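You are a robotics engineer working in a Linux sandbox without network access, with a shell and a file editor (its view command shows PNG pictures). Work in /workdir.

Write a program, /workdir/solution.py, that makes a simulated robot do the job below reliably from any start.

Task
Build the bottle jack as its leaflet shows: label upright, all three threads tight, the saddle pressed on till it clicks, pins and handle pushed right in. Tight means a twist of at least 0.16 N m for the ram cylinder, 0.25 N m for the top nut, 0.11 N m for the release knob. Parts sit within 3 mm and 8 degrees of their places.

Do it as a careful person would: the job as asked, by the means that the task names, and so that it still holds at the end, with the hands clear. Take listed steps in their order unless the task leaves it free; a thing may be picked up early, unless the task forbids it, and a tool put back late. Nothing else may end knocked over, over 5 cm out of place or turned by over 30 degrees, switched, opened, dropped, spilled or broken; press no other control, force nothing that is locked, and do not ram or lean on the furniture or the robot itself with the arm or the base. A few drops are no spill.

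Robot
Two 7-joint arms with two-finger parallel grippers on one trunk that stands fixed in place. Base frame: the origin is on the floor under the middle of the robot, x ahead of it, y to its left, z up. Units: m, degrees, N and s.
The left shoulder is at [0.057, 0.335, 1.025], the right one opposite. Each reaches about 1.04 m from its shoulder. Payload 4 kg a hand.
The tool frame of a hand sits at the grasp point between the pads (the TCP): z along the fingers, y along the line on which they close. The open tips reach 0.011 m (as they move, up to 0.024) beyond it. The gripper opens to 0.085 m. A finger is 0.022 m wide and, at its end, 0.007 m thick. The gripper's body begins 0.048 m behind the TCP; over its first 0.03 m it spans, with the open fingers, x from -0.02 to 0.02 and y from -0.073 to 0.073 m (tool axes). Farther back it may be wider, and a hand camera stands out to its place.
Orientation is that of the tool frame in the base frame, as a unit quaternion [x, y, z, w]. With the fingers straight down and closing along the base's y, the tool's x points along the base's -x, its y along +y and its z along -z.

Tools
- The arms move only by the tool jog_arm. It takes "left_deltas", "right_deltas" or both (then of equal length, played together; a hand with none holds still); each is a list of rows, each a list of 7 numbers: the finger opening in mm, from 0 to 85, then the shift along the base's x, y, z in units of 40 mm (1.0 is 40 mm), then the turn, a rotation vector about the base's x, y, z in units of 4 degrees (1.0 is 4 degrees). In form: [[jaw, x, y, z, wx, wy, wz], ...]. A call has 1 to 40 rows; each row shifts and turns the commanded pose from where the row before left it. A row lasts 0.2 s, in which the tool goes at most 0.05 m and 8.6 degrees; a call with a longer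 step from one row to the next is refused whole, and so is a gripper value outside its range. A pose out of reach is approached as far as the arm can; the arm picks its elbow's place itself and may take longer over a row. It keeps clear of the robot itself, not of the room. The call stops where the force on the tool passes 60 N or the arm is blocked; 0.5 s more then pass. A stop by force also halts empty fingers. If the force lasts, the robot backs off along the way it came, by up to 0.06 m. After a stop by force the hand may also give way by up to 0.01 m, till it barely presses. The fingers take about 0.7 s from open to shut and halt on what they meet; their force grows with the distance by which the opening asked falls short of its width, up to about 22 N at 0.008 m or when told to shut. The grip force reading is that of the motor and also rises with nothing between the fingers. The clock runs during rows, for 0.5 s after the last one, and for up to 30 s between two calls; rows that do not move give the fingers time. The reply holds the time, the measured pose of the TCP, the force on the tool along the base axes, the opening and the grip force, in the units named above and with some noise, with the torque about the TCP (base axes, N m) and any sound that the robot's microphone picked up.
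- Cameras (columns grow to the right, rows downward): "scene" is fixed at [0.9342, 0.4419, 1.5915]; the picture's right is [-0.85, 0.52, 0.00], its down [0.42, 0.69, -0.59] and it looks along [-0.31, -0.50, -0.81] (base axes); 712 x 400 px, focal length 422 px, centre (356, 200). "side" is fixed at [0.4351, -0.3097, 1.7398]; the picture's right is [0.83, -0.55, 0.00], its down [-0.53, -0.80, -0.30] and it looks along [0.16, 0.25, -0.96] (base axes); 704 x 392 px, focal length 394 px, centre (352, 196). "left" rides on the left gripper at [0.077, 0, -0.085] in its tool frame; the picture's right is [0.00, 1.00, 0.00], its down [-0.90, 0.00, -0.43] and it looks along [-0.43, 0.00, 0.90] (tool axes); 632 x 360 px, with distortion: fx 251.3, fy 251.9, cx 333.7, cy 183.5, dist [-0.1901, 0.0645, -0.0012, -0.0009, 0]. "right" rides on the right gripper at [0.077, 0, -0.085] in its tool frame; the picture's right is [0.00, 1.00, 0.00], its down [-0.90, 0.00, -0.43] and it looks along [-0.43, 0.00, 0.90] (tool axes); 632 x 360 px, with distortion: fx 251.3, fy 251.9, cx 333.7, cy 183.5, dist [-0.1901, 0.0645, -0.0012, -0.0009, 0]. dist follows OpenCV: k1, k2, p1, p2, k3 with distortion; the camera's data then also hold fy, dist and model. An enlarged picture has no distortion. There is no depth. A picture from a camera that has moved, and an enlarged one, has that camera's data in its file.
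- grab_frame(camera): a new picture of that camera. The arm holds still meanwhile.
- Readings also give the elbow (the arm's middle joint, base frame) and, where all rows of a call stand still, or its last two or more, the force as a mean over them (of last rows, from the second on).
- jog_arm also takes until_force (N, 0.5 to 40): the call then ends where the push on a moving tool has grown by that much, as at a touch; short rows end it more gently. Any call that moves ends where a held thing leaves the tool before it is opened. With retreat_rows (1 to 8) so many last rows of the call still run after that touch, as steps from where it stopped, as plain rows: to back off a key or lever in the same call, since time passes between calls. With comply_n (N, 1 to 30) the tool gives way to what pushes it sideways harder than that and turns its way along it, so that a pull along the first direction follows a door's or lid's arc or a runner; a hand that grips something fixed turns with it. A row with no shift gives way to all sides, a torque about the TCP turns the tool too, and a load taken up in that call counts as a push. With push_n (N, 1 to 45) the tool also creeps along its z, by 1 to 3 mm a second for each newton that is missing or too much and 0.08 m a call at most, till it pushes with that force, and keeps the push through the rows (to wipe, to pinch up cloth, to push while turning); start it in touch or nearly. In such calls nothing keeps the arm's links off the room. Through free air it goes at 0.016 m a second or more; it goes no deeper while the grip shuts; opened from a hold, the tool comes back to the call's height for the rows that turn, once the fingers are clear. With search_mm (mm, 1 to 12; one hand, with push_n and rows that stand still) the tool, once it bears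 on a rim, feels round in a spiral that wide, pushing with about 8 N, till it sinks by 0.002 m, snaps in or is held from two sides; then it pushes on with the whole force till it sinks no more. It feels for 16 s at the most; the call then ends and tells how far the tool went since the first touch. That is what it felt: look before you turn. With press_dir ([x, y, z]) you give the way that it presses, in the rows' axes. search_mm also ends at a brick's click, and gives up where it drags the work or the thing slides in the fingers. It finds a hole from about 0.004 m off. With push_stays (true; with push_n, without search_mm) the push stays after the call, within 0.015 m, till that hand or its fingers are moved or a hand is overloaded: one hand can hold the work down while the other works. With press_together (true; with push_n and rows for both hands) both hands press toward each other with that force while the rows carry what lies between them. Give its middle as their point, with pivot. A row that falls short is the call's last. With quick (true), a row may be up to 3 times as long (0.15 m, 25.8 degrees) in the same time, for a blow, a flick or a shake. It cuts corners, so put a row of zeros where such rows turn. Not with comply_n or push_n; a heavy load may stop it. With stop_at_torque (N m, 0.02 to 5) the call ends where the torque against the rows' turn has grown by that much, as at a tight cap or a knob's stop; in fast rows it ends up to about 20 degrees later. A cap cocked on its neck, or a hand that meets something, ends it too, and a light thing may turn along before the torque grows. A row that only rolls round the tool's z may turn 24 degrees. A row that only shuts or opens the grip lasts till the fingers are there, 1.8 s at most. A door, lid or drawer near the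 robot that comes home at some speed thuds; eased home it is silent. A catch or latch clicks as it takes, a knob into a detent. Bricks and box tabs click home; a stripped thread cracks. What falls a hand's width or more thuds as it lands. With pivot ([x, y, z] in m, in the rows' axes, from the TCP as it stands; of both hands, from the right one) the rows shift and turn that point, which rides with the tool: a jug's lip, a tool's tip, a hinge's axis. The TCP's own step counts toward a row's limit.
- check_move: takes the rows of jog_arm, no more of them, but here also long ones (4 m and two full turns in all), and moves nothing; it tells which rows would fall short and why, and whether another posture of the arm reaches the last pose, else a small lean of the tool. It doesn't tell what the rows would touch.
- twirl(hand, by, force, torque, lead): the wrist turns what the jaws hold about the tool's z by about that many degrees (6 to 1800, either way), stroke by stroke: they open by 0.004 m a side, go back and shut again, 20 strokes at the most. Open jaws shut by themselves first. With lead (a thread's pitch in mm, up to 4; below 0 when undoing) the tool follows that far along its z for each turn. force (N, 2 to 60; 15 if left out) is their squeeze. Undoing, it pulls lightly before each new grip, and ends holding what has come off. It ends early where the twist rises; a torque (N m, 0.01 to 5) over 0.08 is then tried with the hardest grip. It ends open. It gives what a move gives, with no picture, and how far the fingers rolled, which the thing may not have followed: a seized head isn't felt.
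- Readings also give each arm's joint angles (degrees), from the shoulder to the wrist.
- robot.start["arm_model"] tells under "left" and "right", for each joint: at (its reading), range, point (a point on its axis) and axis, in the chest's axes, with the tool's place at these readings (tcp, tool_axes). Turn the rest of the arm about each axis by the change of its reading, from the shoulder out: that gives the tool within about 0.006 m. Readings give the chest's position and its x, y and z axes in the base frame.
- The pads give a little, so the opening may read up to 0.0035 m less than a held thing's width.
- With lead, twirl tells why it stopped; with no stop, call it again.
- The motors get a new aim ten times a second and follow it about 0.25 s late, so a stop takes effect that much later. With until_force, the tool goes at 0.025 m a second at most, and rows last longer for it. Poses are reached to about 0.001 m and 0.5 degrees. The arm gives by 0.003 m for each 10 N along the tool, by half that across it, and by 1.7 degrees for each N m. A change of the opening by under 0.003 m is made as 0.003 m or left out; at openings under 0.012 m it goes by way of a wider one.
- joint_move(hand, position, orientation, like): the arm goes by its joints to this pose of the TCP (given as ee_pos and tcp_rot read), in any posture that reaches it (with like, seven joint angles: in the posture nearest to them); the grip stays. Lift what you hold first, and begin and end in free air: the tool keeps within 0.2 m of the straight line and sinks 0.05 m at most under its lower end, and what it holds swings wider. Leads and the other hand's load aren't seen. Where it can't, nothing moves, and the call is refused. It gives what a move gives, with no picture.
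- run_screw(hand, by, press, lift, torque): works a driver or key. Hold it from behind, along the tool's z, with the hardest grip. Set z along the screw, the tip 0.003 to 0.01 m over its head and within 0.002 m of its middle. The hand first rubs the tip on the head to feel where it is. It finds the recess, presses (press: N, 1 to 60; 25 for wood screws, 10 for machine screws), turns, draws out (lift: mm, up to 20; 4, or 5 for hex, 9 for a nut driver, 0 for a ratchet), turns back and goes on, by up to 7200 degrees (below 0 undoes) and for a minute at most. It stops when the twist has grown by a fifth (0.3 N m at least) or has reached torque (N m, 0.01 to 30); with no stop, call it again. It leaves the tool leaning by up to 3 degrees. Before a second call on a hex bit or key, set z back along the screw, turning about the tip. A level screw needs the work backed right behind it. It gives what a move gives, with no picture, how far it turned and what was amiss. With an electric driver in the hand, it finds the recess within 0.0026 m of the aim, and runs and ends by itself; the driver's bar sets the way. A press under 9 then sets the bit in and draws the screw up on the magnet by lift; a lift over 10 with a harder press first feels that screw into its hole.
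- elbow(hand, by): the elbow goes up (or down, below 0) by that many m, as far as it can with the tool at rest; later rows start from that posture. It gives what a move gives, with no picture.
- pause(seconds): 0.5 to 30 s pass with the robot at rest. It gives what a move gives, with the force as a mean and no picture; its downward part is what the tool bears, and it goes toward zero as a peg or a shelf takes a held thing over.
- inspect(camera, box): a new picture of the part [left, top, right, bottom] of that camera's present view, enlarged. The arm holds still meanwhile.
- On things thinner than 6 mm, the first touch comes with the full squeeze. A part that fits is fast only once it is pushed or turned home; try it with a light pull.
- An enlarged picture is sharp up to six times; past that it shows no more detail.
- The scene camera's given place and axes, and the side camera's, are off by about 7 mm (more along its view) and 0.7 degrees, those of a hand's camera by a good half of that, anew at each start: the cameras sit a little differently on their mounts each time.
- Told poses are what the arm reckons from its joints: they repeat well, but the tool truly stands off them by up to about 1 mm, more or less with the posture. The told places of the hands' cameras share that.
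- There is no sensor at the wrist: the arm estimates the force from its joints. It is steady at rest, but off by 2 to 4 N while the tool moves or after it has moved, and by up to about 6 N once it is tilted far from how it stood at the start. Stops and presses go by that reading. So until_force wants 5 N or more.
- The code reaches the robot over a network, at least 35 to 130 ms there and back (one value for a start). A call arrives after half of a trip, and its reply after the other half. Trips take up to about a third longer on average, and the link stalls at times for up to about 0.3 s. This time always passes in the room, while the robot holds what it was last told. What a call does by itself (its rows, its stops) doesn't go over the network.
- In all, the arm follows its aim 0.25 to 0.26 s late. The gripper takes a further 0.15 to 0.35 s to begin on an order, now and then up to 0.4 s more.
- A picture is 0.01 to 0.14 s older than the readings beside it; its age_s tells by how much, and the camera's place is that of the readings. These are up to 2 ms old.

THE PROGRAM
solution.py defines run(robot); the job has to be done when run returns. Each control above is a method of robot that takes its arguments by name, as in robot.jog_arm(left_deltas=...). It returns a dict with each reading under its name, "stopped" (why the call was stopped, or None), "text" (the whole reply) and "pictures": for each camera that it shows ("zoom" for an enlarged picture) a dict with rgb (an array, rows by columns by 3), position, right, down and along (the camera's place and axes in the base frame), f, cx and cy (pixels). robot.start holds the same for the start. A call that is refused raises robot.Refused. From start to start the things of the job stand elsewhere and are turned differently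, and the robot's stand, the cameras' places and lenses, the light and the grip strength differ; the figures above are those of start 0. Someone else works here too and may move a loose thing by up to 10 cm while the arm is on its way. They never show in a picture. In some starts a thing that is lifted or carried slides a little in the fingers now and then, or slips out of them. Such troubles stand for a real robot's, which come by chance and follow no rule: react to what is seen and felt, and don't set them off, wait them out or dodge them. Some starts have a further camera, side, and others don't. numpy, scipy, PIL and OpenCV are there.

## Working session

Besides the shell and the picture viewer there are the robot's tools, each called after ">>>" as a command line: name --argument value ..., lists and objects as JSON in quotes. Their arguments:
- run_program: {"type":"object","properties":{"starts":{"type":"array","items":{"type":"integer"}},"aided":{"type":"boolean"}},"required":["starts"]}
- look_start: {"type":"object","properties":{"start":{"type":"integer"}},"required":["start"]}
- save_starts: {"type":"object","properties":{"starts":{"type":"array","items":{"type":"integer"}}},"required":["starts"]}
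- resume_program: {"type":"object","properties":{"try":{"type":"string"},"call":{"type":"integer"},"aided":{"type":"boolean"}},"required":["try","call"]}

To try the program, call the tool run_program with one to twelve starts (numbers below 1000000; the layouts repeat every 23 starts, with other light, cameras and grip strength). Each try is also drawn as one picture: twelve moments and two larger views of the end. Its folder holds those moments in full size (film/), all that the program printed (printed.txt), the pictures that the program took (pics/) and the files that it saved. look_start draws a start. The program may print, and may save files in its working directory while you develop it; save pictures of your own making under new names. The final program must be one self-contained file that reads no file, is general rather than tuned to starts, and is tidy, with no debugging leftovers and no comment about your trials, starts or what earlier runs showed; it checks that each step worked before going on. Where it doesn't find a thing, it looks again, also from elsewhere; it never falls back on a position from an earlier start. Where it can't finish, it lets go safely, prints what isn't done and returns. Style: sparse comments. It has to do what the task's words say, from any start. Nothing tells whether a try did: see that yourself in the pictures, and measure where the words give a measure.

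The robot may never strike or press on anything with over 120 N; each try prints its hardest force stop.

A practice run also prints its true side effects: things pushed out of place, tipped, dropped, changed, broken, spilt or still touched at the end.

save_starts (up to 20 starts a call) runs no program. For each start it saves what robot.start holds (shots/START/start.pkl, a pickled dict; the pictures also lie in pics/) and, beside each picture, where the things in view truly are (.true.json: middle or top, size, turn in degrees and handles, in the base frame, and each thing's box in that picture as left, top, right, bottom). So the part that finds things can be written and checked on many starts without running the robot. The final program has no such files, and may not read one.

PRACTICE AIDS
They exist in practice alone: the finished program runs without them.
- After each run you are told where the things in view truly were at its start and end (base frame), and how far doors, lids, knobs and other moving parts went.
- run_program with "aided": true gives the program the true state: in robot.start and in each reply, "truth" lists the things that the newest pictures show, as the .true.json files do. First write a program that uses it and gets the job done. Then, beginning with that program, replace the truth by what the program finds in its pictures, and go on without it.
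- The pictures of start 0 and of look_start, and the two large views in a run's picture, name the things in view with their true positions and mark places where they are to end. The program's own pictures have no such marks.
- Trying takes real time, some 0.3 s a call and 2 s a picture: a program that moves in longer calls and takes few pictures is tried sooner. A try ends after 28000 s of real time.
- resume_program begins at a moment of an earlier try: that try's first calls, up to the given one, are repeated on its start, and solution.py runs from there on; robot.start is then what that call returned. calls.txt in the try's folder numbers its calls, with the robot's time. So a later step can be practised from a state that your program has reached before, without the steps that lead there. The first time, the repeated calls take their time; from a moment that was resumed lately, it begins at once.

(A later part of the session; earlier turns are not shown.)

```bash
cd /workdir && cat src/00_head.py src/10_hand.py src/15_shapes.py
```

```text
"""Builds the bottle jack with two arms, finding and checking every part by fitting its edges in pictures."""
import re
from collections import namedtuple
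from contextlib import suppress
from functools import cached_property, lru_cache
from itertools import islice, product

import cv2
import numpy as np
from scipy.linalg import block_diag
from scipy.spatial.transform import Rotation

MM = 0.001
X, Y, Z = np.eye(3)


# ---------------------------------------------------------------- geometry

def unit(v):
    v = np.asarray(v, float)
    return v / np.maximum(np.linalg.norm(v, axis=-1, keepdims=True), 1e-12)


def norm(v):
    return float(np.linalg.norm(v))


def wrap(degrees, period=360):
    return (degrees + period / 2) % period - period / 2


def shift(x=0.0, y=0.0, z=0.0):
    T = np.eye(4)
    T[:3, 3] = x if np.ndim(x) else (x, y, z)
    return T


def mm(x=0.0, y=0.0, z=0.0):
    return shift(x * MM, y * MM, z * MM)


def turn(axis, degrees, about=(0, 0, 0)):
    T = np.eye(4)
    T[:3, :3] = cv2.Rodrigues(unit(axis) * np.radians(degrees))[0]
    T[:3, 3] = about - T[:3, :3] @ about
    return T


def frame(p, y, z):
    """The pose at p with that z axis and a y axis as near to y as it can be."""
    z = unit(z)
    x = unit(np.cross(y, z))
    T = shift(p)
    T[:3, :3] = np.c_[x, np.cross(z, x), z]
    return T


def inv(T):
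    out = np.eye(4)
    out[:3, :3] = T[:3, :3].T
    out[:3, 3] = -T[:3, :3].T @ T[:3, 3]
    return out


def apply(T, points):
    return np.asarray(points) @ T[:3, :3].T + T[:3, 3]


def pos(T):
    return T[:3, 3].copy()


def yaw_of(T):
    return np.degrees(np.arctan2(T[1, 0], T[0, 0]))


def angle(a, b):
    return float(np.degrees(np.arccos(np.clip(unit(a) @ unit(b), -1, 1))))


def rotvec(R):
    return Rotation.from_matrix(R[:3, :3]).as_rotvec()


def twist_of(T):
    return np.r_[T[:3, 3], rotvec(T)]


def from_twist(v):
    T = shift(v[:3])
    T[:3, :3] = cv2.Rodrigues(np.array(v[3:], float))[0]
    return T


def blend(A, B, t):
    T = from_twist(np.r_[0, 0, 0, rotvec(B[:3, :3] @ A[:3, :3].T) * t]) @ A
    T[:3, 3] = pos(A) + (pos(B) - pos(A)) * t
    return T


def apart(A, B):
    """Distance and angle in degrees between two poses."""
    return norm(pos(A) - pos(B)), np.degrees(norm(rotvec(inv(A) @ B)))


def adjoint(T):
    R = T[:3, :3]
    return np.block([[R, np.cross(pos(T), R.T).T], [0 * R, R]])


def slack(F, along, about):
    """Weighs a small motion by how far, in mm and degrees, it may go along and about the axes of F."""
    return adjoint(inv(F)) / np.r_[np.ones(3) * along * MM, np.ones(3) * np.radians(about)][:, None]


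EYE = np.eye(4)
ALONG_X = turn(Y, 90)
ALONG_Y = turn(X, -90)


class Solid:
    """A box (three half sizes) or a tube (inner radius, outer radius, half length) about the origin of T."""

    def __init__(self, T, size, tube=False):
        self.T, self.size, self.tube = T, np.asarray(size, float), tube
        self.radius = norm(self.size[1:] if tube else self.size)
        half = np.abs(T[:3, :3]) @ (self.size[[1, 1, 2]] if tube else self.size)
        self.low, self.high = T[:3, 3] - half, T[:3, 3] + half

    def moved(self, T):
        return Solid(T @ self.T, self.size, self.tube)

    def local(self, points):
        return (points - self.T[:3, 3]) @ self.T[:3, :3]

    def distance(self, points):
        p = self.local(points)
        if self.tube:
            inner, outer, half = self.size
            r = np.hypot(p[:, 0], p[:, 1])
            d = np.c_[np.maximum(r - outer, inner - r) if inner else r - outer, np.abs(p[:, 2]) - half]
        else:
            d = np.abs(p) - self.size
        return np.linalg.norm(np.maximum(d, 0), axis=1) + np.minimum(d.max(1), 0)

    def hides(self, points, eye, skin=0.7 * MM):
        p = self.local(points)
        d = self.local(eye) - p + 1e-12
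        axes = [2] if self.tube else [0, 1, 2]
        half = np.maximum(self.size[axes] - skin, 0.2 * MM)
        a, b = (-half - p[:, axes]) / d[:, axes], (half - p[:, axes]) / d[:, axes]
        near, far = np.maximum(np.minimum(a, b).max(1), 0), np.minimum(np.maximum(a, b).min(1), 1)
        if not self.tube:
            return near < far
        dd = (d[:, :2] ** 2).sum(1)
        mid = -(p[:, :2] * d[:, :2]).sum(1) / dd
        miss = (p[:, :2] ** 2).sum(1) - mid ** 2 * dd
        out = np.sqrt(np.maximum((self.size[1] - skin) ** 2 - miss, 0) / dd)
        near, far = np.maximum(near, mid - out), np.minimum(far, mid + out)
        if not self.size[0]:
            return near < far
        bore = np.sqrt(np.maximum((self.size[0] + skin) ** 2 - miss, 0) / dd)
        return (near < far) & ((near < mid - bore) | (far > mid + bore))

    def surface(self, spacing):
        def ticks(half):
            return np.linspace(-half, half, int(np.ceil(2 * half / spacing)) + 1)
        if not self.tube:
            grid = np.stack(np.meshgrid(*map(ticks, self.size)), -1).reshape(-1, 3)
            return apply(self.T, grid[(np.abs(grid) > self.size - 1e-9).any(1)])
        inner, outer, half = self.size
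        radii = (inner + outer) / 2 + ticks((outer - inner) / 2)
        circles = [(outer, z) for z in ticks(half)] + [(r, z) for r in radii[:-1] for z in (-half, half)]
        return apply(self.T, np.concatenate([circle(r, z, int(6.3 * r / spacing) + 1) for r, z in circles]))


def circle(r, z, count):
    a = np.arange(count) * 2 * np.pi / count
    return np.c_[r * np.cos(a), r * np.sin(a), np.full(count, z)]


def block(x0, x1, y0, y1, z0, z1, T=EYE):
    return Solid(T @ mm((x0 + x1) / 2, (y0 + y1) / 2, (z0 + z1) / 2), np.abs([x1 - x0, y1 - y0, z1 - z0]) * MM / 2)


def tube(inner, outer, z0, z1, T=EYE):
    return Solid(T @ mm(z=(z0 + z1) / 2), np.array([inner, outer, (z1 - z0) / 2]) * MM, True)


def hidden(points, eye, solids):
    out = np.zeros(len(points), bool)
    if not len(points):
        return out
    middle = points.mean(0)
    reach = np.sqrt(((points - middle) ** 2).sum(1).max())
    ray = eye - middle
    for s in solids:
        c = s.T[:3, 3] - middle
        if norm(c - ray * np.clip(c @ ray / (ray @ ray), 0, 1)) < reach + s.radius:
            out |= s.hides(points, eye)
    return out


def clearance(points, solids, reach):
    """The distance of each point from the nearest solid, up to reach."""
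    flat = points.reshape(-1, 3)
    order = np.argsort(flat[:, 2])
    flat = flat[order]
    x, y, z = np.ascontiguousarray(flat.T)
    low, high = flat.min(0) - reach, flat.max(0) + reach
    nearest = np.full(len(flat), reach)
    for s in solids:
        if (s.low < high).all() and (s.high > low).all():
            (x0, y0, z0), (x1, y1, z1) = s.low - reach, s.high + reach
            a, b = np.searchsorted(z, (z0, z1))
            i = a + np.flatnonzero((x[a:b] > x0) & (x[a:b] < x1) & (y[a:b] > y0) & (y[a:b] < y1))
            if len(i):
                nearest[i] = np.minimum(nearest[i], s.distance(flat[i]))
    out = np.empty(len(flat))
    out[order] = nearest
    return out.reshape(points.shape[:-1])


Edges = namedtuple("Edges", "at along weight")


class Shape:
    """Skins, for their creases and outlines, and plain solids, for what they hide or hit. Sizes are in mm."""

    def __init__(self, *pieces):
        pieces = [p for piece in pieces for p in (piece if isinstance(piece, list) else [piece])]
        self.solids = [p for p in pieces if isinstance(p, Solid)]
        skins = [p for p in pieces if not isinstance(p, Solid)]
        self.at, self.along, self.length, self.left, self.right = map(np.concatenate, zip(*skins))
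        self.levels = [(normals * self.at).sum(1) for normals in (self.left, self.right)]
        self.sharp = (self.left * self.right).sum(1) < 0.85
        self.hull = np.concatenate([s.surface(6 * MM) for s in self.solids])
        self.centre = (self.hull.min(0) + self.hull.max(0)) / 2
        self.radius = np.linalg.norm(self.at - self.centre, axis=1).max()

    def placed(self, T):
        return [s.moved(T) for s in self.solids]

    def seen(self, T, eye, others=(), count=None):
        """The edges that show from eye, in the shape's own frame; with count, about that many samples of them."""
        local = apply(inv(T), eye)
        a, b = (normals @ local > level for normals, level in zip((self.left, self.right), self.levels))
        i = np.flatnonzero((a != b) | (self.sharp & a))
        weight = self.length[i] * np.where(a[i] != b[i], 1.0, 0.5)
        if count and count < len(i):
            i = i[np.searchsorted(np.cumsum(weight), (np.arange(count) + 0.5) / count * weight.sum())]
            weight = np.full(count, weight.sum() / count)
        shows = ~hidden(self.at[i], local, self.solids) & ~hidden(apply(T, self.at[i]), eye, others)
        return Edges(self.at[i[shows]], self.along[i[shows]], weight[shows])


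def loft(rings, T=EYE, spacing=2.5 * MM):
    """Edge samples of the skin over closed rings, each with the normals of the faces on its two sides."""
    v = apply(T, np.array(rings) * MM)
    nxt = np.roll(v, -1, 1)
    face = unit(np.cross(nxt[1:] - v[:-1], v[1:] - nxt[:-1]))
    start = np.r_[v[1:-1].reshape(-1, 3), v[:-1].reshape(-1, 3)]
    end = np.r_[nxt[1:-1].reshape(-1, 3), v[1:].reshape(-1, 3)]
    left = np.r_[face[:-1].reshape(-1, 3), face.reshape(-1, 3)]
    right = np.r_[face[1:].reshape(-1, 3), np.roll(face, 1, 1).reshape(-1, 3)]
    length = np.linalg.norm(end - start, axis=1)
    count = np.where((left * right).sum(1) < 0.9999, np.ceil(length / spacing), 0).astype(int)
    i = np.repeat(np.arange(len(count)), count)
    t = (np.arange(len(i)) - (np.cumsum(count) - count)[i] + 0.5) / count[i]
    return start[i] + (end - start)[i] * t[:, None], unit(end - start)[i], length[i] / count[i], left[i], right[i]


def lathe(profile, T=EYE, sides=48):
    """The profile (radius, height) runs outward along the bottom, up the outside and inward along the top."""
    return loft([circle(r, z, sides) for r, z in profile], T)


def prism(outline, z0, z1, bevel=0.0, T=EYE):
    outline = np.array(outline, float)
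    middle = (outline.min(0) + outline.max(0)) / 2
    half = outline.max(0) - middle
    inset = middle + (outline - middle) * (1 - bevel / half)
    levels = [(outline * 0 + middle, z0), (inset, z0), (outline, z0 + bevel),
              (outline, z1 - bevel), (inset, z1), (outline * 0 + middle, z1)]
    if not bevel:
        levels = levels[:2] + levels[4:]
    return loft([np.c_[o, np.full(len(o), z)] for o, z in levels], T)


def rectangle(x0, x1, y0, y1, radius=0.0):
    corners = [(x1 - radius, y1 - radius), (x0 + radius, y1 - radius), (x0 + radius, y0 + radius), (x1 - radius, y0 + radius)]
    arc = np.radians(np.linspace(0, 90, 7) if radius else [0])
    return [(x + radius * np.cos(a + k * np.pi / 2), y + radius * np.sin(a + k * np.pi / 2))
            for k, (x, y) in enumerate(corners) for a in arc]


def barrel(inner, outer, z0, z1, bevel=0.0, mouth=0.0, T=EYE):
    middle = (inner + outer) / 2 if inner else 0
    profile = [(middle, z0), (outer - bevel, z0), (outer, z0 + bevel), (outer, z1 - bevel), (outer - bevel, z1)]
    if inner:
        profile += [(inner + mouth, z1), (inner, z1 - mouth), (inner, z0 + mouth), (inner + mouth, z0)]
    profile.append((middle, z0 if inner else z1))
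    profile = [p for p, before in zip(profile, [None] + profile) if p != before]
    return [lathe(profile, T), tube(inner, outer, z0, z1, T)]


def slab(x0, x1, y0, y1, z0, z1, bevel=0.0, radius=0.0):
    return [prism(rectangle(x0, x1, y0, y1, radius), z0, z1, bevel), block(x0, x1, y0, y1, z0, z1)]


def mouth(radius, bevel, T):
    """The rim of a hole that goes down T's z axis."""
    return lathe([(radius + 2, 0), (radius + bevel, 0), (radius, -bevel), (radius, -2)], T, 32)


def cross_hole(y, z, half):
    return [mouth(5.4, 1, mm(side * half, y, z) @ turn(Y, side * 90)) for side in (-1, 1)]


def clevis_head(y, z0, z1):
    outline = [(10, -z0), (-10, -z0), (-10, 2 - z1), (-8, -z1), (8, -z1), (10, 2 - z1)]
    return [prism(outline, -6, 6, 0.4, mm(0, y) @ turn(Z, 90) @ ALONG_Y), block(-6, 6, y - 10, y + 10, z0, z1),
            *cross_hole(y, z1 - 11, 6)]


def torus(middle, thick):
    a = np.radians(np.arange(-1, 17) * 22.5)
    return [lathe(np.c_[middle + thick * np.cos(a), thick + thick * np.sin(a)]),
            tube(middle - thick, middle + thick, 0, 2 * thick)]

# ---------------------------------------------------------------- the gripper

MOUNT = frame([0.077, 0, -0.0845], [-0.9026, 0, -0.4305], [-0.4305, 0, 0.9026])


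def tip_reach(opening):
    """How far the fingertips stand beyond the TCP at that opening, in mm."""
    return np.sqrt(57.5 ** 2 - (opening / 2 - 5.7) ** 2) - 34


def link(a, b, thick, wide):
    a, b = np.array([0, *a]), np.array([0, *b])
    return block(-thick, thick, -wide, wide, -thick / 2, norm(b - a) + thick / 2, frame(a * MM, X, b - a))


@lru_cache(None)
def gripper(opening):
    """Pads and the rest of the hand as solids in the tool frame; the opening is in whole mm."""
    y, tip = opening / 2, tip_reach(opening)
    knuckle = np.array([y + 7.5, tip - 44.5])
    swing = np.arctan2(37, 44) - np.arctan2(knuckle[0] - 13.2, knuckle[1] + 77.5)
    crank = np.array([30.6, -83.5]) + 31.8 * np.array([np.cos(swing - 0.13), np.sin(swing - 0.13)])
    pads = [block(-11, 11, y, y + 7.5, tip - 37.5, tip)]
    body = [block(-8, 8, y + 7, y + 13, tip - 40, tip - 9),
            block(-13.5, 13.5, y + 1, y + 29, tip - 56, tip - 38),
            link((13.2, -77.5), knuckle, 6, 19.5),
            link(crank, knuckle + (18, -6.5), 6, 14),
            link((30.6, -83.5), crank, 7, 10)]
    pads, body = ([s.moved(turn(Z, a)) for s in side for a in (0, 180)] for side in (pads, body))
    body += [block(-30, 30, -38, 38, -100, -64), tube(0, 43, -220, -88),
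             block(30, 100, -24, 24, -128, -72), block(0, 85, -48, 48, -205, -140)]
    return pads, body


@lru_cache(None)
def hand_points(opening, coarse):
    """Points over the hand, each with the room that it needs."""
    pads, body = gripper(opening)
    groups = [(pads + [body[0], body[5]], 4, 0.8), (body[1:5] + body[6:10], 8, 3), (body[10:], 14, 8)]
    return np.concatenate([np.c_[p, np.full(len(p), margin * MM)] for solids, spacing, margin in groups
                           for p in (s.surface(spacing * MM * (2 if coarse else 1)) for s in solids)])


@lru_cache(None)
def hand_corners(opening):
    """The corners of the pads, the knuckles and the camera, with the room that each needs over the table."""
    pads, body = gripper(opening)
    groups = [(pads, 1.7), ([body[1], body[3], body[6], body[8]], 8), (body[-2:], 15)]
    signs = np.array(list(product((-1, 1), repeat=3)))
    return np.concatenate([np.c_[apply(s.T, signs * s.size), np.full(8, floor * MM)] for solids, floor in groups for s in solids])


def pad_faces(opening):
    """The edges of the pads' light side faces, which the hand's camera always sees."""
    y, tip = opening / 2, tip_reach(opening)
    lines = [((y + 1.5, tip - 36), (y + 1.5, tip - 4)), ((y + 6.6, tip - 36), (y + 6.6, tip - 13)),
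             ((y + 2, tip - 37), (y + 6.1, tip - 37))]
    lines = np.array([[(11, side * y, z) for y, z in line] for line in lines for side in (-1, 1)]) * MM
    at = np.linspace(lines[:, 0], lines[:, 1], 12)
    span = np.broadcast_to(lines[:, 1] - lines[:, 0], at.shape).reshape(-1, 3)
    return Edges(at.reshape(-1, 3), unit(span), np.sqrt(np.linalg.norm(span, axis=1) * 0.03) / 12)


def pad_patches(opening):
    """Points on those light faces, and points on the dark fingers round them."""
    y, tip = opening / 2, tip_reach(opening)
    light = [(a, b) for a in (2.4, 5.7) for b in (16, 23, 30, 35.8)]
    dark = [(7.8, 18), (7.8, 24), (7.8, 30), (0.4, 20), (0.4, 30), (4, 38.6)]
    return [np.array([(11, side * (y + a), tip - b) for a, b in patch for side in (-1, 1)]) * MM for patch in (light, dark)]


# ---------------------------------------------------------------- the things, each with its leading end at z = 0

BASE = Shape(slab(-60, 40, -105, 37, 0, 16, 0.6, 12), barrel(28.5, 33, 15, 31, 1.1, 1.3), barrel(16.3, 20.2, 15, 30, 0.4, 1),
             tube(20, 29, 15, 19.8), clevis_head(-54, 15, 96), barrel(7.2, 12, 15, 56, 1, 1, mm(0, -84)),
             barrel(4.1, 10, 15, 28, 0.8, 0.8, mm(-43, -44)))
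KNOB = Shape(tube(0, 2, 0, 3), barrel(0, 4, 2.5, 12, 0.4), barrel(0, 6.5, 11, 17, 0.5), barrel(0, 12.6, 16, 27, 0.6))
O_RING = Shape(torus(26, 2))
WIPER = Shape(torus(14.6, 2.1))
CYLINDER = Shape(barrel(12.5, 16, 0, 118, 0.9, 0.3),
                 lathe([(15.4, 10.6), (16, 11.2), (16, 12)]), lathe([(16, 106), (16, 106.8), (15.4, 107.4)]))
TANK = Shape(barrel(25, 28, 0, 100, 0.6, 0.6))
RAM = Shape(barrel(0, 12, 0, 149, 1), mouth(6, 1, mm(z=149)))
NUT = Shape(barrel(12.3, 28.3, 0, 12, 1), prism(circle(25.3, 0, 6)[:, :2], 11, 26, 0.6), tube(17.1, 22.5, 12, 26),
            mouth(17.1, 1, mm(z=26)), mouth(12.3, 0.5, mm(z=21.3)), tube(12.3, 18, 12, 21.3),
            [block(-12.6, 12.6, 18, 21.9, 12, 26, turn(Z, a)) for a in range(0, 360, 60)])
SADDLE = Shape(barrel(0, 5.8, 0, 11, 0.8), barrel(0, 18, 10, 20, 0.8))
PLUNGER = Shape(barrel(0, 7, 0, 58, 0.8), clevis_head(0, 57, 80))
LEVER = Shape(slab(-9.5, 9.5, -43.7, 13.6, 0, 25.4, 0.3), cross_hole(0, 10.7, 9.5), cross_hole(-30, 10.7, 9.5),
              barrel(8.25, 11, -82.1, -43.2, 0.85, 0.85, mm(z=13.5) @ ALONG_Y))
PIN = Shape(barrel(0, 5, 0, 31, 1), barrel(0, 8, 30, 40, 0.8))
HANDLE = Shape(barrel(5.8, 7.8, 0, 116.4, 0.6), barrel(0, 9.8, 115.4, 190, 1.7))


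def pedestal(x, y, outer, spigot):
    return [*barrel(0, outer, 17, 27, 0.3, T=mm(x, y)), tube(0, spigot, 27, 30, mm(x, y))]


def cradle(x0, x1, y, half, top):
    return [p for side in (-1, 1) for p in slab(x0, x1, *sorted((y + side * half, y + side * (half - 3.5))), 17, top)]


SEAL_BOARD = Shape(slab(-130, 130, -88, 88, 0, 18, 0.6, 4), pedestal(-91, -45, 26.8, 22.5), pedestal(-79, 52, 15.5, 11),
                   mouth(16.5, 0.5, mm(91, -46, 18)), mouth(12.5, 0.5, mm(8, 52, 18)))
PUMP_BOARD = Shape(slab(-125, 125, -95, 95, 0, 18, 0.6, 4), [p for y in (62, 4) for p in cradle(-92, -68, y, 9, 35)],
                   [p for x in (-65, 0, 60) for p in cradle(x - 8, x + 8, -65, 12.5, 38)],
                   mouth(7.5, 0.5, mm(39, 65, 18)), mouth(6.5, 0.5, mm(99, 66, 18)), mouth(4.5, 0.5, mm(98, 4, 18)))
```

```bash
cd /workdir && cat src/30_arm.py src/40_parts.py
```

```text
# ---------------------------------------------------------------- the arms

PARKS = {"left": (0.32, 0.48, 1.14), "right": (0.32, -0.35, 1.14)}


class Trouble(Exception):
    """A step went wrong in a way that calls for a fresh look and another try."""


class Refusal(Trouble):
    """The robot declined a call and did not move."""


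class Stuck(Exception):
    """The job cannot go on."""


def upright(point, heading):
    """The pose with the fingers straight down and the camera looking along heading."""
    return frame(point, np.cross(Z, heading), -Z)


def zyz(R, sign):
    return np.c_[np.arctan2(sign * R[:, 1, 2], sign * R[:, 0, 2]), sign * np.arccos(np.clip(R[:, 2, 2], -1, 1)),
                 np.arctan2(sign * R[:, 2, 1], -sign * R[:, 2, 0])]


class Linkage:
    """The kinematics of one arm, for many postures at once."""
    SWIVELS = np.radians([0, -15, 15, -35, 35, -60, 60])
    NEAREST, FARTHEST = 0.27, 0.729

    def __init__(self, model, chest):
        self.zero, self.range = np.array(model["at"]), np.array(model["range"])
        self.points, self.axes = apply(chest, model["point"]), unit(model["axis"]) @ chest[:3, :3].T
        self.tool = chest @ frame(model["tcp"], *model["tool_axes"][1:])
        (tool,), (points,), (axes,) = self.forward(np.zeros(7))
        self.signs, self.upright = np.sign(axes @ (Y + Z)), tool[:3, :3]
        self.shoulder = np.r_[points[0, :2], points[1, 2]]
        self.upper, self.lower, self.hand = np.diff([*points[1::2, 2], tool[2, 3]])

    def forward(self, q):
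        """The tool's poses, and the points and directions of the joints' axes."""
        angles = np.radians(np.atleast_2d(q) - self.zero)
        T, points, axes = np.tile(EYE, (len(angles), 1, 1)), [], []
        for point, axis, a in zip(self.points, self.axes, angles.T):
            points.append(T[:, :3, :3] @ point + T[:, :3, 3])
            axes.append(T[:, :3, :3] @ axis)
            step = np.tile(EYE, (len(angles), 1, 1))
            step[:, :3, :3] = Rotation.from_rotvec(np.outer(a, axis)).as_matrix()
            step[:, :3, 3] = point - step[:, :3, :3] @ point
            T = T @ step
        return T @ self.tool, np.stack(points, 1), np.stack(axes, 1)

    def wrist(self, T):
        return T[..., :3, 3] - self.hand * T[..., :3, 2] - self.shoulder

    def reach(self, T):
        return np.linalg.norm(self.wrist(T), axis=-1)

    def ideal(self, T, swivel, flip):
        """The closed solution for an arm whose axes meet in the shoulder and in the wrist."""
        n = unit(self.wrist(T))
        d = np.clip(self.reach(T), 0.15, self.upper + self.lower - 1e-4)
        up = unit(Z - n * n[:, 2:])
        out = np.cos(swivel)[:, None] * up + np.sin(swivel)[:, None] * np.cross(n, up)
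        lift = np.arccos((self.upper ** 2 + d ** 2 - self.lower ** 2) / (2 * self.upper * d))[:, None]
        bend = np.arccos((d ** 2 - self.upper ** 2 - self.lower ** 2) / (2 * self.upper * self.lower))
        x, z = np.sin(lift) * n - np.cos(lift) * out, np.cos(lift) * n + np.sin(lift) * out
        upper = np.stack([x, np.cross(z, x), z], 2)
        lower = upper @ Rotation.from_rotvec(np.outer(bend, Y)).as_matrix()
        hand = lower.transpose(0, 2, 1) @ T[:, :3, :3] @ self.upright.T
        lean = np.where((z[:, :2] * n[:, :2]).sum(1) < 0, -1, 1)
        return np.degrees(np.c_[zyz(upper, lean), bend, zyz(hand, flip)]) * self.signs

    def postures(self, poses):
        """The ways to take the tool through these poses with one kind of posture, and the strain of each."""
        swivel, flip = (a.ravel() for a in np.meshgrid(self.SWIVELS, (1, -1)))
        wanted = np.tile(poses, (len(swivel), 1, 1))
        aim = wanted.copy()
        for _ in range(3):
            q = self.ideal(aim, np.repeat(swivel, len(poses)), np.repeat(flip, len(poses)))
            miss = wanted[:, :3, 3] - self.forward(q)[0][:, :3, 3]
            aim[:, :3, 3] += miss
        q = q.reshape(len(swivel), len(poses), 7)
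        room = np.minimum(q - self.range[:, 0], self.range[:, 1] - q).min((1, 2))
        smooth = np.abs(np.diff(q, axis=1)).max((1, 2), initial=0) < 45
        ok = (np.abs(miss).reshape(len(q), -1).max(1) < 3 * MM) & (room > 8) & smooth & (np.abs(q[..., 4]).max(1) < 115)
        straight = np.maximum(20 - np.abs(q[:, :, 3::2]), 0).max((1, 2))
        strain = np.abs(q[..., 2]).max(1) / 60 + np.maximum(25 - room, 0) / 12 + straight / 10
        return q[ok], strain[ok]

    def easiest(self, T):
        postures, strain = self.postures([T])
        return postures[np.argsort(strain)[:2], 0]

    def bones(self, points):
        ends = points[:, [1, 3, 5, 6]]
        return np.concatenate([np.linspace(ends[:, k], ends[:, k + 1], 7, axis=1) for k in range(3)], 1)

    def raised(self, q, by):
        for _ in range(4):
            (tool,), (points,), (axes,) = self.forward(q)
            J = np.r_[np.cross(axes, pos(tool) - points).T, 0.15 * axes.T]
            q = q + np.degrees(J.T @ np.linalg.solve(J @ J.T + 0.004 * np.eye(6), np.r_[by / 4, 0, 0, 0]))
        return np.clip(q, self.range[:, 0] + 5, self.range[:, 1] - 5)


class Arm:
    """One arm with its gripper and camera. The opening is in mm; aim is the pose last commanded."""

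    def __init__(self, robot, name):
        start = robot.start
        self.robot, self.name, self.side = robot, name, 1 if name == "left" else -1
        self.linkage = Linkage(start["arm_model"][name], frame(start["chest position"], *start["chest axes"][1:]))
        self.lens, self.mount = start["pictures"][name], MOUNT
        self.load, self.held, self.hold, self.white = None, EYE, None, None
        self.engaged = self.clicked = False
        self.read(start)
        self.aim, self.jaw = self.T, min(self.opening, 85)
        self.park = upright(PARKS[name], X - 0.6 * self.side * Y)
        self.home, self.partner = self.linkage.easiest(self.park)[0], None

    def read(self, reply):
        self.T = shift(reply[f"{self.name}_ee_pos"])
        self.T[:3, :3] = Rotation.from_quat(reply[f"{self.name}_tcp_rot"]).as_matrix()
        self.q = np.array(reply[f"{self.name}_joint angles"])
        self.opening, self.squeeze = reply[f"{self.name}_opening"] / MM, reply[f"{self.name}_grip_force"]
        self.force = np.array(reply[f"{self.name}_contact_force"])
        self.stop, self.text = reply["stopped"] or "", reply["text"]
        self.clicked |= bool(re.search("heard:.*(snap|click)", self.text))

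    def order(self, control, aim, **arguments):
        try:
            self.read(getattr(self.robot, control)(**arguments))
        except self.robot.Refused as refusal:
            raise Refusal(f"{control} was refused: {refusal}") from None
        self.aim = self.T if self.stop or aim is None else aim
        if self.load and "left the tool" in self.stop:
            self.opening = self.robot.pause(seconds=1)[f"{self.name}_opening"] / MM
        if self.load and self.opening < 2:
            self.lose()

    def lose(self):
        part, self.load = self.load, None
        part.vanish(self.T @ self.held)
        raise Trouble(f"the {part.name} is no longer in the fingers")

    def jog(self, rows, aim, **options):
        rows = [[float(self.jaw), *map(float, row)] for row in rows]
        self.order("jog_arm", aim, **{f"{self.name}_deltas": rows}, **options)

    def grip(self, opening):
        self.jaw = min(opening, 85)
        self.jog([np.zeros(6)], self.aim)

    def glide(self, legs, touch=10):
        """Goes straight through the poses, each at its own mm a row, and tells whether nothing stopped it."""
        rows, last = [], self.aim
        for T, step in legs:
            way, swing = pos(T) - pos(last), np.degrees(rotvec(T[:3, :3] @ last[:3, :3].T))
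            count = int(np.ceil(max(norm(way) / (step * MM), norm(swing) / 5, 0.1)))
            rows += [(np.r_[way / 0.04, swing / 4] / count, blend(last, T, (k + 1) / count)) for k in range(count)]
            last = T
        for k in range(0, len(rows), 40):
            steps, poses = zip(*rows[k:k + 40])
            self.jog(steps, poses[-1], **({"until_force": touch} if touch else {}))
            if self.stop:
                return False
        return True

    def move(self, T, step=10, touch=None):
        return self.glide([(T, step)], touch)

    def bear(self, way, force, depth=np.inf):
        """Presses that way, harder and harder but not sideways, till it clicks or that force or depth is reached.
        Then it eases off and tells how many mm the tool went."""
        aim, start, rest, lead = self.aim, pos(self.T), self.force, np.zeros(3)
        self.clicked, gone, push = False, np.zeros(3), np.zeros(3)
        for _ in range(24):
            aside = gone + 0.3 * push
            lead += way * np.clip((force - way @ push) / 3, 1.5, 4) - 0.6 * (aside - way * (way @ aside))
            self.move(shift(lead * MM) @ aim, 1.5)
            gone, push = (pos(self.T) - start) / MM, rest - self.force
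            if self.stop or self.clicked or way @ gone > depth or way @ push > force:
                break
        self.move(shift(way * (way @ gone) * MM) @ aim, 4)
        return way @ gone

    def swing(self, q, T=None):
        """Goes to the posture q by the joints, in pieces short enough to keep to that line."""
        for like in np.linspace(self.q, q, int(np.abs(q - self.q).max() / 45) + 2)[1:-1]:
            self.assume(like)
        self.assume(q, T)

    def assume(self, q, T=None, halvings=3):
        T = self.linkage.forward(q)[0][0] if T is None else T
        try:
            self.order("joint_move", T, hand=self.name, position=pos(T).tolist(),
                       orientation=Rotation.from_matrix(T[:3, :3]).as_quat().tolist(), like=q.tolist())
        except Refusal:
            if halvings:
                self.assume((self.q + q) / 2, None, halvings - 1)
                self.assume(q, T, halvings - 1)
            else:
                self.move(T, 10, 15)
        if self.stop:
            raise Trouble(f"the {self.name} arm {self.stop}")

    def rolled(self):
        found = re.search(r"rolled\D*?(\d+)", self.text)
        return max(int(found[1]), 30) if found else 100

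    def fingers(self):
        pads, body = gripper(int(round(self.opening)))
        return [s.moved(self.T) for s in pads + body[:-3]]

    def bulk(self, q):
        (tool,), (points,), _ = self.linkage.forward(q)
        ends = [points[1], points[3], points[5], apply(tool, Z * 0.02)]
        return [tube(0, radius, -20, norm(b - a) / MM + 20, frame(a, unit(b - a)[[1, 2, 0]] * (1, -1, 2), b - a))
                for a, b, radius in zip(ends, ends[1:], (60, 55, 110))]

    def box(self, points, border):
        """The part of the camera's picture that holds these points of the tool frame, as far as it sees them."""
        c = apply(inv(self.mount), points)
        xy = np.clip(c[:, :2] / np.maximum(c[:, 2:], 0.01), -2, 2)
        r2, (k1, k2) = (xy ** 2).sum(1, keepdims=True), self.lens["dist"][:2]
        size = np.array(self.lens["rgb"].shape[1::-1])
        uv = np.clip(xy * (1 + k1 * r2 + k2 * r2 ** 2) * self.lens["f"] + (self.lens["cx"], self.lens["cy"]), 0, size)
        half = size / 2 * np.clip(((np.ptp(uv, axis=0) + 2 * border) / size).max(), 1 / 6, 1)
        middle = np.clip((uv.min(0) + uv.max(0)) / 2, half, size - half)
        return [int(round(v)) for v in (*(middle - half), *(middle + half))]

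    def enlarge(self, box):
        picture = self.robot.inspect(camera=self.name, box=box)["pictures"]["zoom"]
        self.T = frame(pos(self.T), *(camera_pose(picture) @ inv(MOUNT))[:3, 1:3].T)
        return View(picture, self.T @ self.mount, self.fingers(), self.white)

    def shoot(self, points, border=8):
        return self.enlarge(self.box(apply(inv(self.T), points), border))

    def shoot_load(self, way):
        """A picture of the held part without its background, which shifts as the hand goes that way and back."""
        box, here = self.box(apply(self.held, self.load.shape.hull), 22), self.aim
        self.move(shift(way) @ here, 8)
        other = self.enlarge(box)
        self.move(here, 8)
        view = self.enlarge(box)
        view.keep_shared(other)
        return view

    def overlook(self, low, high):
        """A picture of the table between low and high, joined from enlarged ones."""
        xs, ys = (np.linspace(a, b, 4) for a, b in zip(low, high))
        patches = [np.array(list(product(xs[i:i + 2], ys[j:j + 2], [TABLE]))) for i, j in product(range(3), repeat=2)]
        view = mosaic([self.shoot(patch) for patch in patches], low, high, TABLE)
        self.white = view.white = view.neutral()
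        return view

    def calibrate(self):
        """Finds how the camera truly sits on the hand from the pads in its pictures."""
        to_camera, shots = inv(MOUNT), []
        for opening in (85, 45, 12):
            self.grip(opening)
            edges = pad_faces(self.opening)
            view = self.shoot(apply(self.T, edges.at), 22)
            view.T = EYE
            edges = Edges(apply(to_camera, edges.at), edges.along @ MOUNT[:3, :3], edges.weight)
            shots.append((view, edges, [apply(to_camera, p) for p in pad_patches(self.opening)]))
        ticks = np.arange(-12, 12.1, 0.8) * MM
        shifts = np.stack(np.meshgrid(ticks, ticks, ticks[::2] * 1.4), -1).reshape(-1, 3)
        contrast = sum(sign * np.log(view.colours(shifts[:, None] + patch).mean(2) + 30).mean(1)
                       for view, _, patches in shots for sign, patch in zip((1, -1), patches))
        found = solve(lambda T, spread: [match(view, T, edges, spread) for view, edges, _ in shots],
                      shift(shifts[contrast.argmax()]), slack(EYE, 4, 0.35), (0.8, 0.5, 0.3, 0.2, 0.15), 0.01)
        self.mount = MOUNT @ inv(found.T)
        return found.score > 0.4


# ---------------------------------------------------------------- the parts, their places and the ways to hold them

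TABLE = 0.74
ROUND = range(0, 360, 15)
TILTS = range(-165, 181, 15)
MAKESHIFT = 3
STEEL = (GREY, BLACK)
SHINY = (*STEEL, TAN, YELLOW)
Hold = namedtuple("Hold", "T width gap spot cost dip", defaults=(EYE,))


def pinches(width, length, F, spins=(0,), offsets=(0,), bites=(3, 6, 10), sides=(-5, 0, 5), tilts=TILTS, gap=12, toll=0):
    """Ways to pinch a strip along F's z axis; the fingertips go past the aim by bite, tilted about the closing axis."""
    tip, found = tip_reach(width), []
    strip = np.outer(np.linspace(-0.5, 0.5, 61) * length * MM, Z)
    for spin, offset, bite, side, tilt in product(spins, offsets, bites, sides, tilts):
        T = mm(z=offset) @ turn(Z, spin) @ turn(Y, 180 - tilt) @ mm(side, 0, bite - tip)
        x, _, z = apply(inv(T), strip).T / MM
        on = (abs(x) < 9) & (z < tip - 1) & (z > tip - 36)
        if on.mean() * length > 3.5:
            found.append(Hold(F @ T, width, gap, apply(F, strip[on].mean(0)), toll + 5 / (on.mean() * length) + abs(side) / 20))
    return found


def makeshifts(width, z0, z1, offsets=(0,), bites=(0, 2), **more):
    """Narrow pinches across a stretch of a part, good enough to get it out of a bad spot but not into the jack."""
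    return pinches(width, z1 - z0, mm(z=(z0 + z1) / 2), offsets=offsets, bites=bites, gap=7, toll=MAKESHIFT, **more)


def endways(z0, z1, radius=0):
    """Such pinches between two faces of a round part, that far off its axis."""
    across = mm(0, -radius, (z0 + z1) / 2) @ turn(X, 90)
    return pinches(z1 - z0, 8, across, bites=(1, 3), tilts=(0,), gap=7, toll=MAKESHIFT)


def wall_pinches(radius):
    """Ways to take a ring's wall between the corners of the pads, which dip on to what it lies on.
    On a pedestal they close at a slant, so that one corner gets in between the ring and the spigot."""
    holds = []
    for slant, tilt, side in product((0, 30, 35), (25, 35, 45), (1, -1)):
        wall = mm(0, side * radius, 2) @ turn(X, -side * slant) @ mm(z=1)
        tool = turn(Y, 180 + tilt) @ mm(11, 0, -tip_reach(4))
        dip = inv(tool) @ mm(0, side * slant / 30, -4.5) @ tool
        holds.append(Hold(wall @ tool, 4, 9, pos(wall), 0.5 * (slant == 30), dip))
    return holds


def pokes(top, tilts, opening):
    """Ways to set the fingertips on the trailing end of a part: flat if they are open, else with their front edge."""
    return [Hold(mm(z=top) @ turn(Y, 180 - tilt) @ mm(0 if opening else -11 * np.sign(tilt), 0, -tip_reach(opening)),
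                 opening, 0, Z * top * MM, 0) for tilt in tilts]


def twists(width, tips, gap=10):
    return [Hold(mm(z=tips + tip_reach(width)) @ turn(Y, 180), width, gap, Z * tips * MM, 0)]


def suits(shape, hold):
    """Whether the part keeps out of the fingers' way and off the rest of the hand."""
    points = apply(inv(hold.T), shape.hull)
    x, y, z = points.T / MM
    beside = abs(y) - hold.width / 2
    in_way = (abs(x) < 12) & (beside > 0.9) & (beside < hold.gap / 2 + 7.5) & (z < tip_reach(hold.width))
    at_palm = (abs(x) < 32) & (z < -46)
    return not (in_way | at_palm).any() and clearance(points, gripper(round(hold.width))[1], 2 * MM).min() > 0.6 * MM


class Grips:
    """A set of holds, each of which may be taken at any of these spins about the part's z axis."""

    def __init__(self, holds, spins=ROUND):
        self.holds = holds
        self.tools = np.array([turn(Z, a) for a in spins])[:, None] @ np.array([hold.T for hold in holds])
        self.spots = np.array([apply(turn(Z, a), [hold.spot for hold in holds]) for a in spins])
        self.costs = np.array([hold.cost for hold in holds])
        self.fit_for_jack = self.costs < MAKESHIFT
        self.corners = np.array([hand_corners(round(hold.width)) for hold in holds])

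    def shun(self, failed):
        """Makes a hold that failed, and those like it, dearer."""
        gaps = np.array([apart(hold.T, failed.T) for hold in self.holds])
        self.costs = self.costs + np.exp(-((gaps / (6 * MM, 20)) ** 2).sum(1))


class Thing:
    """Something on the bench. Its rests are the ways that it can lie, each with the span of yaws that look different.
    A fit has to score more than bar to tell it from its empty seat."""
    soft = False

    def __init__(self, name, shape, rests, tints=STEEL, seat=None, bar=0.36):
        self.name, self.shape, self.tints, self.seat, self.bar = name, shape, tints, seat, bar
        self.rests = [(self.grounded(R), span) for R, span in rests]
        self.skin, self.T, self.fitted, self.askew, self.last, self.misses = shape.hull, None, False, False, None, []

    def grounded(self, R):
        x, y, _ = apply(R, self.shape.centre)
        return shift(-x, -y, -apply(R, self.shape.hull)[:, 2].min()) @ R

    def vanish(self, T=None):
        """Notes that the thing was last known to be at T, or at its own pose."""
        self.last = apply(self.T if T is None else T, self.shape.centre)
        self.T, self.fitted, self.askew = None, False, False

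    @property
    def centre(self):
        return apply(self.T, self.shape.centre)

    @property
    def solids(self):
        return [] if self.T is None else self.shape.placed(self.T)


class Part(Thing):
    """A part of the jack. It goes down its z axis to goal, a pose on the base, and meets the part named into
    entry mm before that. It is let go at one of shorts mm before it, comes to rest drop mm before it and may sag."""

    def __init__(self, name, shape, rests, holds, goal, entry, shorts=(0,), into="base", spins=ROUND, clear=0,
                 drop=0, sag=EYE, play=1.2, middle=None, overhang=25, soft=False, **known):
        super().__init__(name, shape, rests, **known)
        self.holds, self.spins, self.goal, self.into, self.soft = holds, spins, goal, into, soft
        self.entry, self.clear, self.shorts, self.overhang = entry, max(entry, clear), shorts, overhang
        self.drop, self.sag, self.play = drop, sag, play
        self.middle = shape.centre if middle is None else np.array(middle) * MM
        self.either_end, self.offered, self.doubted = shape is CYLINDER, False, False
        if soft:
            self.skin = circle(shape.solids[0].size[:2].mean(), 3.5 * MM, 60)

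    @cached_property
    def grips(self):
        return Grips([hold for hold in self.holds() if self.soft or suits(self.shape, hold)], self.spins)

    @cached_property
    def leans(self):
        """Ways to lie propped on something, up to 45 degrees off a rest."""
        period = {NUT: 60, PLUNGER: 180, LEVER: 360}.get(self.shape, 0)
        step = np.clip(np.degrees(13 * MM / self.shape.radius), 7, 15)
        tilts = [t for t in np.arange(0, 181, step) if any(abs(t - angle(T[:3, 2], Z)) < 46 for T, _ in self.rests)]
        return [(self.grounded(turn(Y, tilt) @ turn(Z, spin)), 360 if tilt % 180 else period) for tilt in tilts
                for spin in np.linspace(0, period, int(period * np.sin(np.radians(tilt)) / step) + 1, endpoint=False)]

    def reversed(self):
        return self.T @ turn(Y, 180, self.shape.centre)


def tipped(*degrees):
    return [(turn(Y, d), 360 if d % 180 else 0) for d in degrees]


def pin(name, seat, y):
    return Part(name, PIN, tipped(84.5, 180),
                lambda: pinches(16, 9, mm(z=35), offsets=(0, 3, 6), bites=(4, 6, 9), gap=9)
                + makeshifts(10, 1, 29, (-9, -3, 3), (2.5,), sides=(0,)) + endways(0, 40),
                mm(20.5, y, 85) @ turn(Y, -90), 30, (7, 12), drop=12, middle=(0, 0, 24), tints=(YELLOW,), bar=0.48,
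                seat=("pump board", mm(-63, seat, 34.6) @ turn(Y, -90)))


def catalogue():
    """The boards, the base and the parts in the order of the leaflet."""
    flat, wood = [(EYE, 360)], (TAN, YELLOW, RED)
    lever_rests = flat + [(R, 360) for R in (turn(Y, 90), turn(Y, -90), turn(Y, 180), turn(X, 90), turn(X, -90))]
    return [
        Thing("seal board", SEAL_BOARD, flat, wood),
        Thing("pump board", PUMP_BOARD, flat, wood),
        Thing("base", BASE, flat, (RED,)),
        Part("release knob", KNOB, tipped(0, 62, 90, 180),
             lambda: pinches(25, 10, mm(z=21.5)) + makeshifts(8, 2, 12) + endways(0, 27) + endways(16, 27, 8.6),
             mm(-43, -44, 17.5), 8, (3,), clear=10.5, drop=3, middle=(0, 0, 20), seat=("pump board", mm(98, 4, 6.5))),
        Part("O-ring", O_RING, tipped(0), lambda: wall_pinches(26),
             mm(z=19.8) @ turn(Z, 7.5), 20, (16,), soft=True, tints=(BLACK,), bar=0.42, seat=("seal board", mm(-91, -45, 27))),
        Part("ram cylinder", CYLINDER, tipped(90, 0),
             lambda: pinches(31.8, 112, mm(z=59), offsets=(0, 12, 24, 48), bites=(6, 10, 18), sides=(0,))
             + makeshifts(31.8, 3, 115, (-24, 0, 24), (2.5,), sides=(0,)),
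             mm(z=16), 14, (4.5,), drop=4.5, overhang=18, seat=("seal board", mm(91, -46, 6))),
        Part("oil tank", TANK, tipped(0, 90, 180),
             lambda: pinches(55.6, 98, mm(z=50), ROUND, (0, 25, 42), (10,), (0,), range(-135, 136, 15), gap=16),
             mm(z=23), 8, spins=(0,), clear=111, tints=(RED, YELLOW, TAN), seat=("seal board", mm(88, 42, 18))),
        Part("ram", RAM, tipped(0, 90, 180),
             lambda: pinches(24, 146, mm(z=74.5), offsets=(0, 15, 52, 62), bites=(5, 10), sides=(0,))
             + makeshifts(24, 2, 147, (-20, 0, 20), (2.5,), sides=(0,)),
             mm(z=16), 118, (0, 45), "ram cylinder", overhang=15, tints=SHINY, seat=("seal board", mm(8, 52, 6))),
        Part("top nut", NUT, [(EYE, 60), (turn(Y, 180), 0), *tipped(90)],
             lambda: pinches(44, 13, mm(z=19.5)) + pinches(56.4, 10, mm(z=6), (0, 15, 30, 45), toll=0.4),
             mm(z=123), 42, (4,), "ram", range(0, 360, 60), drop=4, seat=("seal board", mm(2, -40, 18))),
        Part("wiper ring", WIPER, tipped(0), lambda: wall_pinches(14.6),
             mm(z=144.9), 20, (19,), "ram", soft=True, tints=(BLUE,), bar=0.42, seat=("seal board", mm(-79, 52, 27))),
        Part("saddle", SADDLE, tipped(0, 40, 90, 180),
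             lambda: pinches(36, 9, mm(z=15), bites=(1.5, 3, 6)) + makeshifts(11.6, 0, 10) + endways(0, 20) + endways(10, 20, 11),
             mm(z=155), 10, (1,), "ram", drop=1, middle=(0, 0, 14), seat=("pump board", mm(99, 66, 8))),
        Part("plunger", PLUNGER, [(EYE, 180), (turn(Y, 180), 180), (turn(Y, 90), 360), (turn(X, 87), 360)],
             lambda: pinches(12, 22, mm(z=68), (90,), (0, 4)) + pinches(20, 20, mm(z=67.5), (0,), (0, 4), toll=0.5)
             + makeshifts(14, 1, 57, (0, 14), (2.5,), sides=(0,), spins=(0, 90)),
             mm(0, -84, 16), 40, (0, 22), spins=(0, 180), middle=(0, 0, 46), tints=SHINY,
             seat=("pump board", mm(38, 65, 6))),
        Part("lever", LEVER, lever_rests,
             lambda: pinches(19, 56, mm(0, -15, 14) @ ALONG_Y, (90, 270), (-19, -9, 4, 18), (4, 8), (0,))
             + pinches(25.4, 56, mm(0, -15, 12.7) @ ALONG_Y, (0, 180), (-19, -9, 4, 18), (4,), (0,), toll=0.5)
             + pinches(22, 36, mm(0, -62, 13.5) @ ALONG_Y, range(0, 360, 30), (6,), (2.5,), (0,), gap=7, toll=MAKESHIFT),
             mm(0, -54, 74), 22, (0,), "plunger", (0,), play=0.7, middle=(0, -27, 14), seat=("pump board", mm(-24.5, 65, 18))),
        pin("post pin", 62, -54),
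        pin("plunger pin", 4, -84),
        Part("handle", HANDLE, tipped(89),
             lambda: pinches(15.6, 113, mm(z=58), offsets=(7, 22, 34, 44), bites=(5, 8), sides=(0,), tilts=range(-135, 136, 15)),
             mm(0, -97.8, 87.5) @ turn(X, 90), 38.3, into="lever", sag=mm(y=-0.5) @ turn(X, 5), overhang=35, tints=(RED, *STEEL),
             seat=("pump board", mm(-95, -64.5, 37.9) @ ALONG_X))]


# Seen from the base: the leaflet on its easel, the things at the far end of the bench and the walls.
EASEL = block(0, 150, -310, 115, -20, 300, mm(205) @ turn(Y, 22))
ROOM = [EASEL, block(-260, 430, 380, 480, -10, 28), block(-260, 430, 480, 700, -10, 300),
        block(430, 600, -700, 700, -700, 1500), block(-700, 600, -700, -544, -700, 1500)]
```

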